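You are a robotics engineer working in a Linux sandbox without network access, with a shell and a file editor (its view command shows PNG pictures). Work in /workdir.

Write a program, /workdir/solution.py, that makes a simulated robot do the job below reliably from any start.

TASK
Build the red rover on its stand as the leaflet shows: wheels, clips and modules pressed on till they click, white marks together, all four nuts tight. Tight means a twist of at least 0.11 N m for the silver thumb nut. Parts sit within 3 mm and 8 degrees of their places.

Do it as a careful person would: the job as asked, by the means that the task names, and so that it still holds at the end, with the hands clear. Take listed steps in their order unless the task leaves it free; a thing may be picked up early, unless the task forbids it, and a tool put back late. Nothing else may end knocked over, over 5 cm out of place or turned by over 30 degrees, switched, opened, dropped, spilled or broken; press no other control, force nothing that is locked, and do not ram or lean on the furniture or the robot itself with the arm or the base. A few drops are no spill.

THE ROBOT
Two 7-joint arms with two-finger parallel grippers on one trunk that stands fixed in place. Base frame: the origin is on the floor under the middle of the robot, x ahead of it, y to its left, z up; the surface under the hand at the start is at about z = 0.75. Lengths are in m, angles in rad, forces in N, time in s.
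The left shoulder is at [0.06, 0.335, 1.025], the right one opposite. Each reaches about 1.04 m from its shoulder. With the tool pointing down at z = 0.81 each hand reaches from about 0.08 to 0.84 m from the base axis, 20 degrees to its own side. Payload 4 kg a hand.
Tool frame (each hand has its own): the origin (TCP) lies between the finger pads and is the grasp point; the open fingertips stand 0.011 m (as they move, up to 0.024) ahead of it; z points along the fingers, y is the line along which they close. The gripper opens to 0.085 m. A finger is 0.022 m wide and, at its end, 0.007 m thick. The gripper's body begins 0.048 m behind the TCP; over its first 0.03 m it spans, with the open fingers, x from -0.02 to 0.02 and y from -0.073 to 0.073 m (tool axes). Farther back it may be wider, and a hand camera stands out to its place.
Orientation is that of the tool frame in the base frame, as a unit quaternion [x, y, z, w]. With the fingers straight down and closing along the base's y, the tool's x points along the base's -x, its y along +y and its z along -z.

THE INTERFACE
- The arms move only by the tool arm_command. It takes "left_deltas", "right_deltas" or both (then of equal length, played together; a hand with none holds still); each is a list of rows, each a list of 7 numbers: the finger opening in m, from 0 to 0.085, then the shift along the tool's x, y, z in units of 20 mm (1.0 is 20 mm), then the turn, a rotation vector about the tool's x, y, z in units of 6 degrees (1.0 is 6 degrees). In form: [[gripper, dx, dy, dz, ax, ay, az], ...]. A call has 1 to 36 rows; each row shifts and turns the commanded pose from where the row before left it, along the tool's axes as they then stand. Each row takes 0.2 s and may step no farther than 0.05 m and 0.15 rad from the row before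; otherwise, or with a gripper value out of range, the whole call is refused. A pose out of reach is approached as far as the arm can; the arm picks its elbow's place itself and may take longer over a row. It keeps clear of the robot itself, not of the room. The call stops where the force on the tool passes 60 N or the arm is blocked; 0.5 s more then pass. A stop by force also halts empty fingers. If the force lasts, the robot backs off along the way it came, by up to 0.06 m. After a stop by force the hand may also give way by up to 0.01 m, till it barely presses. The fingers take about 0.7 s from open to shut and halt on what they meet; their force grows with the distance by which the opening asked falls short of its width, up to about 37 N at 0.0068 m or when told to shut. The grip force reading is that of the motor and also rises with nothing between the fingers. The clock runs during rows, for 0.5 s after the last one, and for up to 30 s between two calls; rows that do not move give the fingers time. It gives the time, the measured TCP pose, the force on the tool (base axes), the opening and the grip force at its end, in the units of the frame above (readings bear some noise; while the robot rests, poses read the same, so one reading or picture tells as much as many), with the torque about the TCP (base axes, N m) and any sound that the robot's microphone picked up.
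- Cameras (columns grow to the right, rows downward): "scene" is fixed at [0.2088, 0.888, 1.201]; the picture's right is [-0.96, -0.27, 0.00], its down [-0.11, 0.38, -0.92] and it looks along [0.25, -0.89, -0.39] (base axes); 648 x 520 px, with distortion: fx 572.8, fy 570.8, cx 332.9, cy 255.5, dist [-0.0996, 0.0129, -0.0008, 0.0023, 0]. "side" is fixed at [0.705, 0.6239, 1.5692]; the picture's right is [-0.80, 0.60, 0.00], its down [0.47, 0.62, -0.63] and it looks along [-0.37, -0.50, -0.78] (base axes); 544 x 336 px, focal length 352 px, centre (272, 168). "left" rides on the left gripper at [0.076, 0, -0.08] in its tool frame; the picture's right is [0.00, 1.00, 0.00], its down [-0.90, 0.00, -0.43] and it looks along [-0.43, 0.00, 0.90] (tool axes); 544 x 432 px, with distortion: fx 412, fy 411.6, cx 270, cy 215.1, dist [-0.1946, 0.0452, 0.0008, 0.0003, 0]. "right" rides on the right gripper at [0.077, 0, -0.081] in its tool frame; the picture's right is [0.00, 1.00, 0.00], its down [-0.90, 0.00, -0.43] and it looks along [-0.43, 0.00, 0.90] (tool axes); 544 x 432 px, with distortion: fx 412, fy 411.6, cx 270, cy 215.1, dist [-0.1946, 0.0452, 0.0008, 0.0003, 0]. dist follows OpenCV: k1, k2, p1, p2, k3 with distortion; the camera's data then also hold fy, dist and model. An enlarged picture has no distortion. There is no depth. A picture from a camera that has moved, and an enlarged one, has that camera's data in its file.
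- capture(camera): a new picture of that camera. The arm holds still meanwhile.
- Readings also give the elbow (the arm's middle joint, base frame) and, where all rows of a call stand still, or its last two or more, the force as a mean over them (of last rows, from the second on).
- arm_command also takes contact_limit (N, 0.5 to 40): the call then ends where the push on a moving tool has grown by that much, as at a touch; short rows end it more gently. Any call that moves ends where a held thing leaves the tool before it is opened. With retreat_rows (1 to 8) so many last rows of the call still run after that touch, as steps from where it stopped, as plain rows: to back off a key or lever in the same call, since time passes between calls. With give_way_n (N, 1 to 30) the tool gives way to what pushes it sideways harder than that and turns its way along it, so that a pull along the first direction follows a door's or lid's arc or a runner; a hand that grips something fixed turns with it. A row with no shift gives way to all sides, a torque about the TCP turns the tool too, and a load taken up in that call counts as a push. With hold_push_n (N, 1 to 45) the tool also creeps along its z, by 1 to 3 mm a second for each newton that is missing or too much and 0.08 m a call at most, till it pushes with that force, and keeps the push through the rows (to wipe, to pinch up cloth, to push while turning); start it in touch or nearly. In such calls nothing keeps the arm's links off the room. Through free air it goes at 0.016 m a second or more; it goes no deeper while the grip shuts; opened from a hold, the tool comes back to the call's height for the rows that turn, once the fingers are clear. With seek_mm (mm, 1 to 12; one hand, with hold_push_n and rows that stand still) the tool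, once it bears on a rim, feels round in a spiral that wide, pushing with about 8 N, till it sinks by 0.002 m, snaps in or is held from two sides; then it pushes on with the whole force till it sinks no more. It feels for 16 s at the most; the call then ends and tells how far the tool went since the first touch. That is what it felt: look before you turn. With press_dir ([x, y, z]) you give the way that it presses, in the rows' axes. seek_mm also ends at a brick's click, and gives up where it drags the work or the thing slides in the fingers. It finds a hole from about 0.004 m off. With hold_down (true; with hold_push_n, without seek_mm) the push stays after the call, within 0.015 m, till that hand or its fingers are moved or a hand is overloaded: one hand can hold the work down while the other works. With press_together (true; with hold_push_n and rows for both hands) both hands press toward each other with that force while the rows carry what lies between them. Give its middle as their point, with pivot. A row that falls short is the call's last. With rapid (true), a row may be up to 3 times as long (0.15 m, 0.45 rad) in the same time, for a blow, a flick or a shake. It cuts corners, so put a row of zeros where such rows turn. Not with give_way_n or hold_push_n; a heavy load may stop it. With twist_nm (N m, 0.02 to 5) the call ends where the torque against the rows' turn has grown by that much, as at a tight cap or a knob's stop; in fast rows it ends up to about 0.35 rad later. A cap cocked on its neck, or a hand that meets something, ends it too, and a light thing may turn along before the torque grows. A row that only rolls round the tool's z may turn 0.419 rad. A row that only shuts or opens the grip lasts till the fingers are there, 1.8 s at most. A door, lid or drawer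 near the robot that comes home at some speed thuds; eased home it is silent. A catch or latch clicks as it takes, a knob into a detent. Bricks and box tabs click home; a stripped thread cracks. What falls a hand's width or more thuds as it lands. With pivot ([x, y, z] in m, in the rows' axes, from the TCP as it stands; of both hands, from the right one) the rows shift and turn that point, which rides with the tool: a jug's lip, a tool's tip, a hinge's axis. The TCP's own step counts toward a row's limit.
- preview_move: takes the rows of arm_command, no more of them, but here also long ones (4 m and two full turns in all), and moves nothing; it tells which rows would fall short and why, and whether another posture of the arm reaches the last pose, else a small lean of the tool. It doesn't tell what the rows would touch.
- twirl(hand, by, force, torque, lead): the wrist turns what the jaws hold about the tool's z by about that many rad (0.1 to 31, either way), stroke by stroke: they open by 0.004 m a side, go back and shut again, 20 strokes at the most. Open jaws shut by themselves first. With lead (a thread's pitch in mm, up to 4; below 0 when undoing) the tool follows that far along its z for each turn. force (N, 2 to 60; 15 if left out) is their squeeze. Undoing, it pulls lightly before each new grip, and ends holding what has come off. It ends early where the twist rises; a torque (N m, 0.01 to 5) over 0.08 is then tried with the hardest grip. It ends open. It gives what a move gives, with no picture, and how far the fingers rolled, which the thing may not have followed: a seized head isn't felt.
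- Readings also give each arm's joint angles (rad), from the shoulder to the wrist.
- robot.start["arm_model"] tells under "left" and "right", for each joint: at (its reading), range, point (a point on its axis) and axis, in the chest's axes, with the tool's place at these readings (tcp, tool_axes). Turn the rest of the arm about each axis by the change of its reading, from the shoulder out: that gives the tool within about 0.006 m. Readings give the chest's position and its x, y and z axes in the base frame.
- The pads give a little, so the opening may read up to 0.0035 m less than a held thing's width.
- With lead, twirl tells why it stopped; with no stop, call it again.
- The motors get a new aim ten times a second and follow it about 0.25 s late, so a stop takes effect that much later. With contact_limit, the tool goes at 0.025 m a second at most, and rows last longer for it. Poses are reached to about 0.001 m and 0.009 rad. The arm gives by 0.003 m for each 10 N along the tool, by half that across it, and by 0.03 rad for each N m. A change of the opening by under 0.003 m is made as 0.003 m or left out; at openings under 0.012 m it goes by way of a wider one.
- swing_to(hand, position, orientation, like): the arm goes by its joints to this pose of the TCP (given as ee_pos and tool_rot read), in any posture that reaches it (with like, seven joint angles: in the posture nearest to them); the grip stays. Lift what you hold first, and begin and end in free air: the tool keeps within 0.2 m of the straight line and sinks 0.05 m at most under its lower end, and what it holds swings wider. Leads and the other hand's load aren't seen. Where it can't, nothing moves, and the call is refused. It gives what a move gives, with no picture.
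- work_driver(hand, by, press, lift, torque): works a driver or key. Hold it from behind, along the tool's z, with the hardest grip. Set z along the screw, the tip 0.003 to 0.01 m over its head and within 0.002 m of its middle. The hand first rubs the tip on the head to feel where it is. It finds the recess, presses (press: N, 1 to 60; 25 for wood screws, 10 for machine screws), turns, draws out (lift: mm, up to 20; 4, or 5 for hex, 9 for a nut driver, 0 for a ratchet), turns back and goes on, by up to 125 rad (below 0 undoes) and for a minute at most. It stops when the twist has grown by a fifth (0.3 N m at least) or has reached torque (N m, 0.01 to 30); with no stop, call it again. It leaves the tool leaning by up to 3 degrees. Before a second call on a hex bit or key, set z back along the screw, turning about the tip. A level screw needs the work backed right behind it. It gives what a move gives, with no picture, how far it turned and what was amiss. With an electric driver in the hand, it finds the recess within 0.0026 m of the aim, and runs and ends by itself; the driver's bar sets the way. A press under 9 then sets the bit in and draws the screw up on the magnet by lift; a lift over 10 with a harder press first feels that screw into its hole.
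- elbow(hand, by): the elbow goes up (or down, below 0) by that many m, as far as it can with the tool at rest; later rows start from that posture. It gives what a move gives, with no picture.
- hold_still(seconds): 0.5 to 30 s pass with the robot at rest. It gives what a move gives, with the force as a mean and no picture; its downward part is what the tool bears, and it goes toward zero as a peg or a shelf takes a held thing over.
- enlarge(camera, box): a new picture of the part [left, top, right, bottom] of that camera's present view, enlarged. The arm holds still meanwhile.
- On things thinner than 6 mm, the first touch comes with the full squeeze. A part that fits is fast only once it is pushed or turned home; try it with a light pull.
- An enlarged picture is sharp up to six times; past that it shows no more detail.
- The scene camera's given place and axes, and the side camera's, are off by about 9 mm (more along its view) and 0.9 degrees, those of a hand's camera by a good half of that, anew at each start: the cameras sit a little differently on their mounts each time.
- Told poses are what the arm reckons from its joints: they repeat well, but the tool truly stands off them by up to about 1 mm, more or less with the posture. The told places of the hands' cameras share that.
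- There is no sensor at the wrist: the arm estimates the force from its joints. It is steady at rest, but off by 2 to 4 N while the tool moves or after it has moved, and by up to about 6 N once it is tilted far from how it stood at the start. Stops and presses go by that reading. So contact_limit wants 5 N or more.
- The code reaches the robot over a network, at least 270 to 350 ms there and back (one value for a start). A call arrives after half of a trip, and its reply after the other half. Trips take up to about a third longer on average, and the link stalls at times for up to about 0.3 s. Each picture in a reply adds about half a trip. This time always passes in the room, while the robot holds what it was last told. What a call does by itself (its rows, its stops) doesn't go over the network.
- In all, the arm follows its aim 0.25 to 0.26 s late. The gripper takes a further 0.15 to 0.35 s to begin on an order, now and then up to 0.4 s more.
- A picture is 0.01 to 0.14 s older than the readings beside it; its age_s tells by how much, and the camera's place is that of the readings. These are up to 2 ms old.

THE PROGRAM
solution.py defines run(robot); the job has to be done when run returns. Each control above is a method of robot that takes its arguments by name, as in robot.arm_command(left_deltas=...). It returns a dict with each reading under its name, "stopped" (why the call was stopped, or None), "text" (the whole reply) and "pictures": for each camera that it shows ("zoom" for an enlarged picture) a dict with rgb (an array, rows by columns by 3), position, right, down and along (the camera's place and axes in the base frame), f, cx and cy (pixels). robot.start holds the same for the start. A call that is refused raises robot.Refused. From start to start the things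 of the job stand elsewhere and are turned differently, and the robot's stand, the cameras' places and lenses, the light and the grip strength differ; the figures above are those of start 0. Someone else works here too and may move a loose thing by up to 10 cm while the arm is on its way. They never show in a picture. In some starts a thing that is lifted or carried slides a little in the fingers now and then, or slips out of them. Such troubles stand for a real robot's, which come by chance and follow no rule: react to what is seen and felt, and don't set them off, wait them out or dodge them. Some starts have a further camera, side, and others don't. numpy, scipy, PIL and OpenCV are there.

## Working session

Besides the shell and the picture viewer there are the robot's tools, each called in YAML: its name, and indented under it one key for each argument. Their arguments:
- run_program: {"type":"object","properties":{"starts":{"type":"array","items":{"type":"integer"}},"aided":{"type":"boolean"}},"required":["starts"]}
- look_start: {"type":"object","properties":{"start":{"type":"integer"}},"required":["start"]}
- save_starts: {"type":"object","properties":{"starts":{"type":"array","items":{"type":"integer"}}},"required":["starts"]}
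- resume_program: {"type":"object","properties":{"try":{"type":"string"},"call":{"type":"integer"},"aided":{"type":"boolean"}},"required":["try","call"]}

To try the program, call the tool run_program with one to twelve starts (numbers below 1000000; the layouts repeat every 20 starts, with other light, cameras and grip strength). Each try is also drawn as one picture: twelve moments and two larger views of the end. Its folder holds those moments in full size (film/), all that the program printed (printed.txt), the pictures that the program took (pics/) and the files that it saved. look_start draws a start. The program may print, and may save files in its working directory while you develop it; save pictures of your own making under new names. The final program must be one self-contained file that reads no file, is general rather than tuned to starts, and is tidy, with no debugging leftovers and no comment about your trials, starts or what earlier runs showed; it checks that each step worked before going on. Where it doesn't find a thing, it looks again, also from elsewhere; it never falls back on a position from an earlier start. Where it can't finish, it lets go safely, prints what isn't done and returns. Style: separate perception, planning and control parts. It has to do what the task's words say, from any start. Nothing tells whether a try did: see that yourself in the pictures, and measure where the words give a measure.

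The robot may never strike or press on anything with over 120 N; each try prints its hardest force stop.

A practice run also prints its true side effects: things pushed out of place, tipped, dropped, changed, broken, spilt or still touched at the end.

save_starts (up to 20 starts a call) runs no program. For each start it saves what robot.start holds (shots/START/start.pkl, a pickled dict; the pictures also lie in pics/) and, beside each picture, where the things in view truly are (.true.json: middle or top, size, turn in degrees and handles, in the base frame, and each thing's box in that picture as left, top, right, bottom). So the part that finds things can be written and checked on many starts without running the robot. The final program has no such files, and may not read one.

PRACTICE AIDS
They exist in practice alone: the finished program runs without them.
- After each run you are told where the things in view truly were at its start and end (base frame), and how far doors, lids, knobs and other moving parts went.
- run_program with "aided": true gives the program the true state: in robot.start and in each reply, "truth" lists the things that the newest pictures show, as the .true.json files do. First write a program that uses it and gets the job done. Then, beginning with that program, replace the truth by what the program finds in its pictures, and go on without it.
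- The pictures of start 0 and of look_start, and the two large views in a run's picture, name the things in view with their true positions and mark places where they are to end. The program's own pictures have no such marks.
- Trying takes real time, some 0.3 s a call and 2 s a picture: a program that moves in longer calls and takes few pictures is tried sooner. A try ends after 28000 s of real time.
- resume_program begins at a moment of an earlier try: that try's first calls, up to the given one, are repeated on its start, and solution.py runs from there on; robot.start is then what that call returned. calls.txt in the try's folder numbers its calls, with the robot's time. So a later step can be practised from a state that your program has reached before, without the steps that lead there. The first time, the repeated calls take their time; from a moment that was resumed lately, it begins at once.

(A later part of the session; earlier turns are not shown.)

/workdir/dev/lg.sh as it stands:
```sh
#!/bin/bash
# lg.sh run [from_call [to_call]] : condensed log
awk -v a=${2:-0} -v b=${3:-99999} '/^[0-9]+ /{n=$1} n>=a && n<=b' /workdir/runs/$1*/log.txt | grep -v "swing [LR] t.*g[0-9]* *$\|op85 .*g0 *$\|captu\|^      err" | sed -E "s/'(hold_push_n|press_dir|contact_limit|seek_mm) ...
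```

View /workdir/view/a.png

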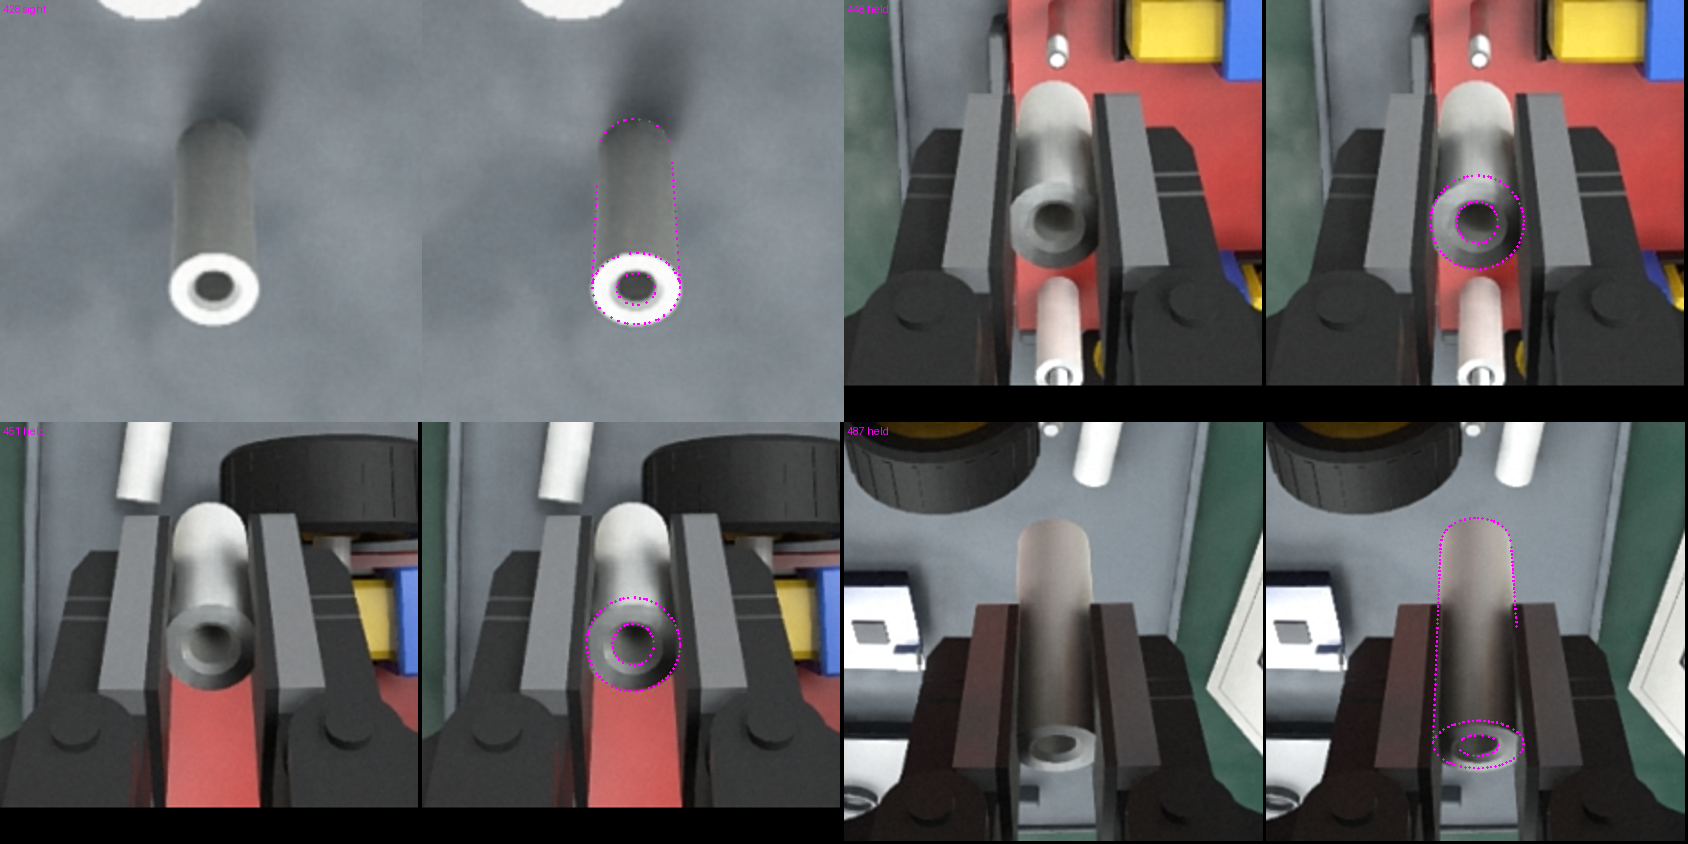

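```bash
cd /workdir; W=200 dev/lg.sh 022_start32 88 135 | head -50; W=200 dev/lg.sh 022_start32 360 385; grep -n "===" runs/022_start32/log.txt | tail -5 | cut -c1-170
```

```text
 inspect motor 0.50 [ 0.9 -0.2 0.6 -7.4 -4.6 5.3]
=== motor STAGE R cost 7.5 w65 open[77. 73.] 0>0 from [ 512.1 -203.6 764.5] to [385.1 99.6 764.6] (5s)
 sight motor 0.63 [ 0.5 0.8 0. 0.5 0.1 -2.8]
95 R x1 op77 d[0. 0. 0.] t278 p[ 512.6 -203.8 855.9] F[-0.3 -1.4 -1. ] w77.2 g0 
96 R x1 op77 d[ 0.5 -0.8 24.7] t279 p[ 512.2 -202.5 832. ] F[-0.1 0.1 -0.1] w77.2 g0 
97 R x2 op77 d[-0. 0.5 50.8] t282 p[ 512.4 -203.2 780.3] F[-0.4 -0.4 -0.6] w77.2 g0 {contact_limit: 8.0} 
98 R x1 op0 d[0. 0. 0.] t284 p[ 512.5 -203.2 780.8] F[-0.5 -0.3 -0.5] w64.8 g40 
99 R x2 op0 d[ -0.2 0.2 -75. ] t285 p[ 511.8 -203. 856.1] F[ 0.8 0.5 -0.6] w64.8 g40 
101 R x1 op0 d[-0. -0.1 34.9] t294 p[384.6 99.5 820.1] F[ 0.9 0.3 -0.6] w64.8 g41 
 held motor 0.58 tool axes [-0.4 -0.1 -0.3 1.1 0.3 -0.1]
104 R x1 op0 d[ 0.4 -0.3 19.6] t297 p[385.7 99.8 801.3] F[ 1.6 0.2 -0.4] w64.8 g40 
105 R x1 op0 d[ 0.3 0.5 20.9] t299 p[385.7 100.8 795.2] F[-1.9 -2.5 7.5] w46.8 g4 {contact_limit: 8.0} stopped in row 1: TOUCH 
107 R x2 op0 d[ -0.1 -0.2 -40. ] t302 p[384.8 99.8 830.4] F[-0.2 0.7 -2.5] w9.2 g41 
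## Trying again: the motor has left the fingers.
 inspect motor 0.06 [-0.4 0.4 -0.4 -0.4 -2.7 -2.9]
 find motor near | 0.57 [398.5 108.2 774.5] up[0. 0. 1.] 2s
=== motor seat [-33.5 46. 11.2] R cost 4.2 w65 open[77. 70.] 30^>60v from [398.5 108.2 764.5] to [ 493.5 -126.4 791.7] (0s)
 sight motor 0.65 [-0.2 0.3 0.1 -0.2 -0.2 3.3]
121 R x1 op77 d[0. 0. 0.] t349 p[408.3 92.2 855.3] F[-1.3 -0.2 -1.7] w77.2 g0 
122 R x1 op77 d[-11.9 -0.1 21.9] t350 p[407.5 93.3 830.6] F[-1.8 0.6 0.5] w77.2 g0 
123 R x2 op77 d[-25.5 0.1 43.3] t353 p[408.1 92.6 779.7] F[-0.6 -1.2 -0.3] w77.2 g0 {contact_limit: 8.0} 
124 R x1 op0 d[0. 0. 0.] t355 p[408.1 92.5 780.2] F[-1. -1.6 -0.3] w64.8 g41 
125 R x3 op0 d[ 50.3 0.1 -86.4] t356 p[406.9 92.9 880.5] F[-0.5 0.5 -0.6] w64.8 g41 
127 R x1 op0 d[23.7 -0.5 13.7] t368 p[ 493.9 -141.5 853.4] F[-1.3 -0.7 0.4] w64.8 g41 
 held motor 0.56 tool axes [ 0.3 -0.1 1.5 -0.6 -39.6 -0.5]
 seat [ 0.1 0.1 0.4 -1.8 0.3 -0.8]
130 R x2 op0 d[24. -0. 14.2] t373 p[ 493.8 -143. 825.1] F[-1.7 0.6 -0.6] w64.8 g40 
 held motor 0.57 tool axes [-0. -0. 0.1 1. 0.4 -0.3]
 seat [-0. -0.1 0.2 0.5 -0.1 -0.4]
133 R x1 op0 d[11.2 -0.1 7.1] t377 p[ 494.1 -142.7 812.6] F[0.2 0.1 0.3] w64.8 g40 {contact_limit: 10.0} 
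 FIT motor True missing -0.0 off [ 0.6 -0.2 -0. ]
134 R x1 op70 d[0. 0. 0.] t378 p[ 493.9 -142.8 811.6] F[-0.2 -0.9 -2. ] w70.8 g0 
135 R x2 op70 d[-63.3 0. -40.2] t380 p[ 493.7 -142.2 886.8] F[-1.6 -0.9 -0.5] w70.8 g0 
 sight spacer 0.56 [-1.4 0.8 0.1 -0. 0. -1.5]
361 L x1 op25 d[0. 0. 0.] t878 p[554.1 185.7 883.9] F[ 1.3 -2.6 -0.5] w24.8 g0 
362 L x1 op25 d[-1. -1.4 24.5] t879 p[552.7 186.9 859.5] F[ 0.9 -1.3 -1.3] w24.8 g0 
363 L x2 op25 d[-0.1 0.4 50.1] t882 p[552.8 186.7 809.8] F[ 2. -2.1 0.7] w24.8 g0 {contact_limit: 8.0} 
364 L x1 op0 d[0. 0. 0.] t884 p[552.8 186.7 809.8] F[ 2. -2.2 0.8] w12.8 g41 
365 L x1 op0 d[ 0.1 -0.1 -30. ] t885 p[552.4 186.7 839.4] F[ 1.7 -2. -0.7] w12.8 g41 
366 swing L t887 p[557.8 3.4 907.3] F[-1.6 -4.7 0.7] w0.0 g33 stopped: the held thing left the tool 
368 L x2 op0 d[ -0.1 -0.1 -40. ] t890 p[559.1 6.2 947.2] F[ 0.6 -2.1 -3. ] w0.0 g33 
## Trying again: the spacer has left the fingers.
 inspect spacer 0.11 [ 0. 0.1 -0.1 -1.6 0.4 -0. ]
 inspect spacer 0.11 [-0.1 0.1 -0. -2. -1.3 0. ]
 inspect spacer 0.11 [ 0.1 0. -0.1 0.4 2.7 -0. ]
 inspect spacer 0.10 [ 0.1 0.2 -0.1 -3.5 1.2 0. ]
 find spacer near | 0.23 [477.1 -36.1 823.1] up[-0. 0. 1.] 2s
 find spacer any near | 0.69 [571.4 -4.5 761.5] up[-0.8 0.6 -0. ] 2s
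=== spacer seat [-86. -48. 0.] L cost 1.0 w13 open[25. 21.] 0>0 from [462.5 317. 797. ] to [548. -33.5 822.5] (4s)
 sight spacer 0.60 [-1. 0.5 0.1 -0. -0. 1.2]
382 L x1 op25 d[0. 0. 0.] t943 p[462.4 316.6 884. ] F[ 1.3 -2.3 -1. ] w24.4 g0 
383 L x1 op25 d[-1. -0.9 24.6] t944 p[460.4 317.3 859.9] F[ 3.1 -2. -0.6] w24.4 g0 
384 L x2 op25 d[ 0.4 0.3 50.5] t947 p[461.1 316.7 809.1] F[ 1.1 -1.3 -1. ] w24.4 g0 {contact_limit: 8.0} 
385 L x1 op0 d[0. 0. 0.] t949 p[461.1 316.6 809.3] F[ 1.2 -1.4 -0.7] w12.8 g41 
410:=== spacer seat [-86. -48.   0.] L cost 1.0 w13 open[25. 21.] 0>0 from [554.7 186.3 797.1] to [548.  -33.5 822.5] (3s)
438:=== spacer seat [-86. -48.   0.] L cost 1.0 w13 open[25. 21.] 0>0 from [462.5 317.  797. ] to [548.  -33.5 822.5] (4s)
464:=== spacer seat [-86.  48.   0.] L cost 1.0 w13 open[25. 21.] 15v>15v from [520.9 325.7 755. ] to [ 547.7 -129.5  780.5] (6s)
491:=== spacer seat [ 86. -48.   0.] L cost 0.8 w13 open[25. 21.] 0>0 from [499.4 288.8 755. ] to [376.  -33.  780.5] (4s)
527:=== spacer STAGE L cost 7.4 w42 open[48. 50.] 7^>7v from [587.1 -18.4 761.5] to [440.8 131.6 761.5] (24s)
```

```bash
cd /workdir && ls && wc -l src/*.py && ls dev
```

```text
dev
pics
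runs
shots
solution.py
src
start0
view
   232 src/a_base.py
   302 src/b_models.py
   352 src/c_vision.py
   434 src/d_search.py
   187 src/e_kinematics.py
   317 src/f_grips.py
   150 src/g_arm.py
   128 src/h_scout.py
   372 src/i_builder.py
  2474 total
build.py
cal5.pkl
ch.pkl
ch2.pkl
data.pkl
dv.py
dvbg.py
e1.py
ed.py
found0.pkl
found1.pkl
found10.pkl
found2.pkl
found3.pkl
found4.pkl
found5.pkl
found6.pkl
found7.pkl
found8.pkl
found9.pkl
fv.py
kin0.py
lg.sh
lib0.py
log.txt
logm.py
m1.py
m2.py
m3.py
m4.py
m5.py
m6.py
m7.py
meas.py
mk.py
mont.py
ortho.npy
recal.py
seen0.pkl
seen10.pkl
seen11.pkl
seen12.pkl
seen13.pkl
seen14.pkl
seen15.pkl
seen16.pkl
seen17.pkl
seen18.pkl
seen19.pkl
seen21.pkl
seen22.pkl
seen23.pkl
seen4.pkl
seen5.pkl
seen6.pkl
seen7.pkl
seen8.pkl
seen9.pkl
shapes.py
sol_bg.py
spy.py
sum.py
sv.py
t1.py
t10.py
t11.py
t12.py
t13.out
t13.py
t13bg.py
t14.py
t15.py
t16.py
t17.py
t18.py
t19.py
t2.py
t20.py
t21.py
t22.py
t23.py
t24.py
t25.py
t26.py
t27.py
t28.py
t3.py
t4.py
t5.py
t6.py
t7.py
t8.py
t9.py
x1.py
x2.py
```

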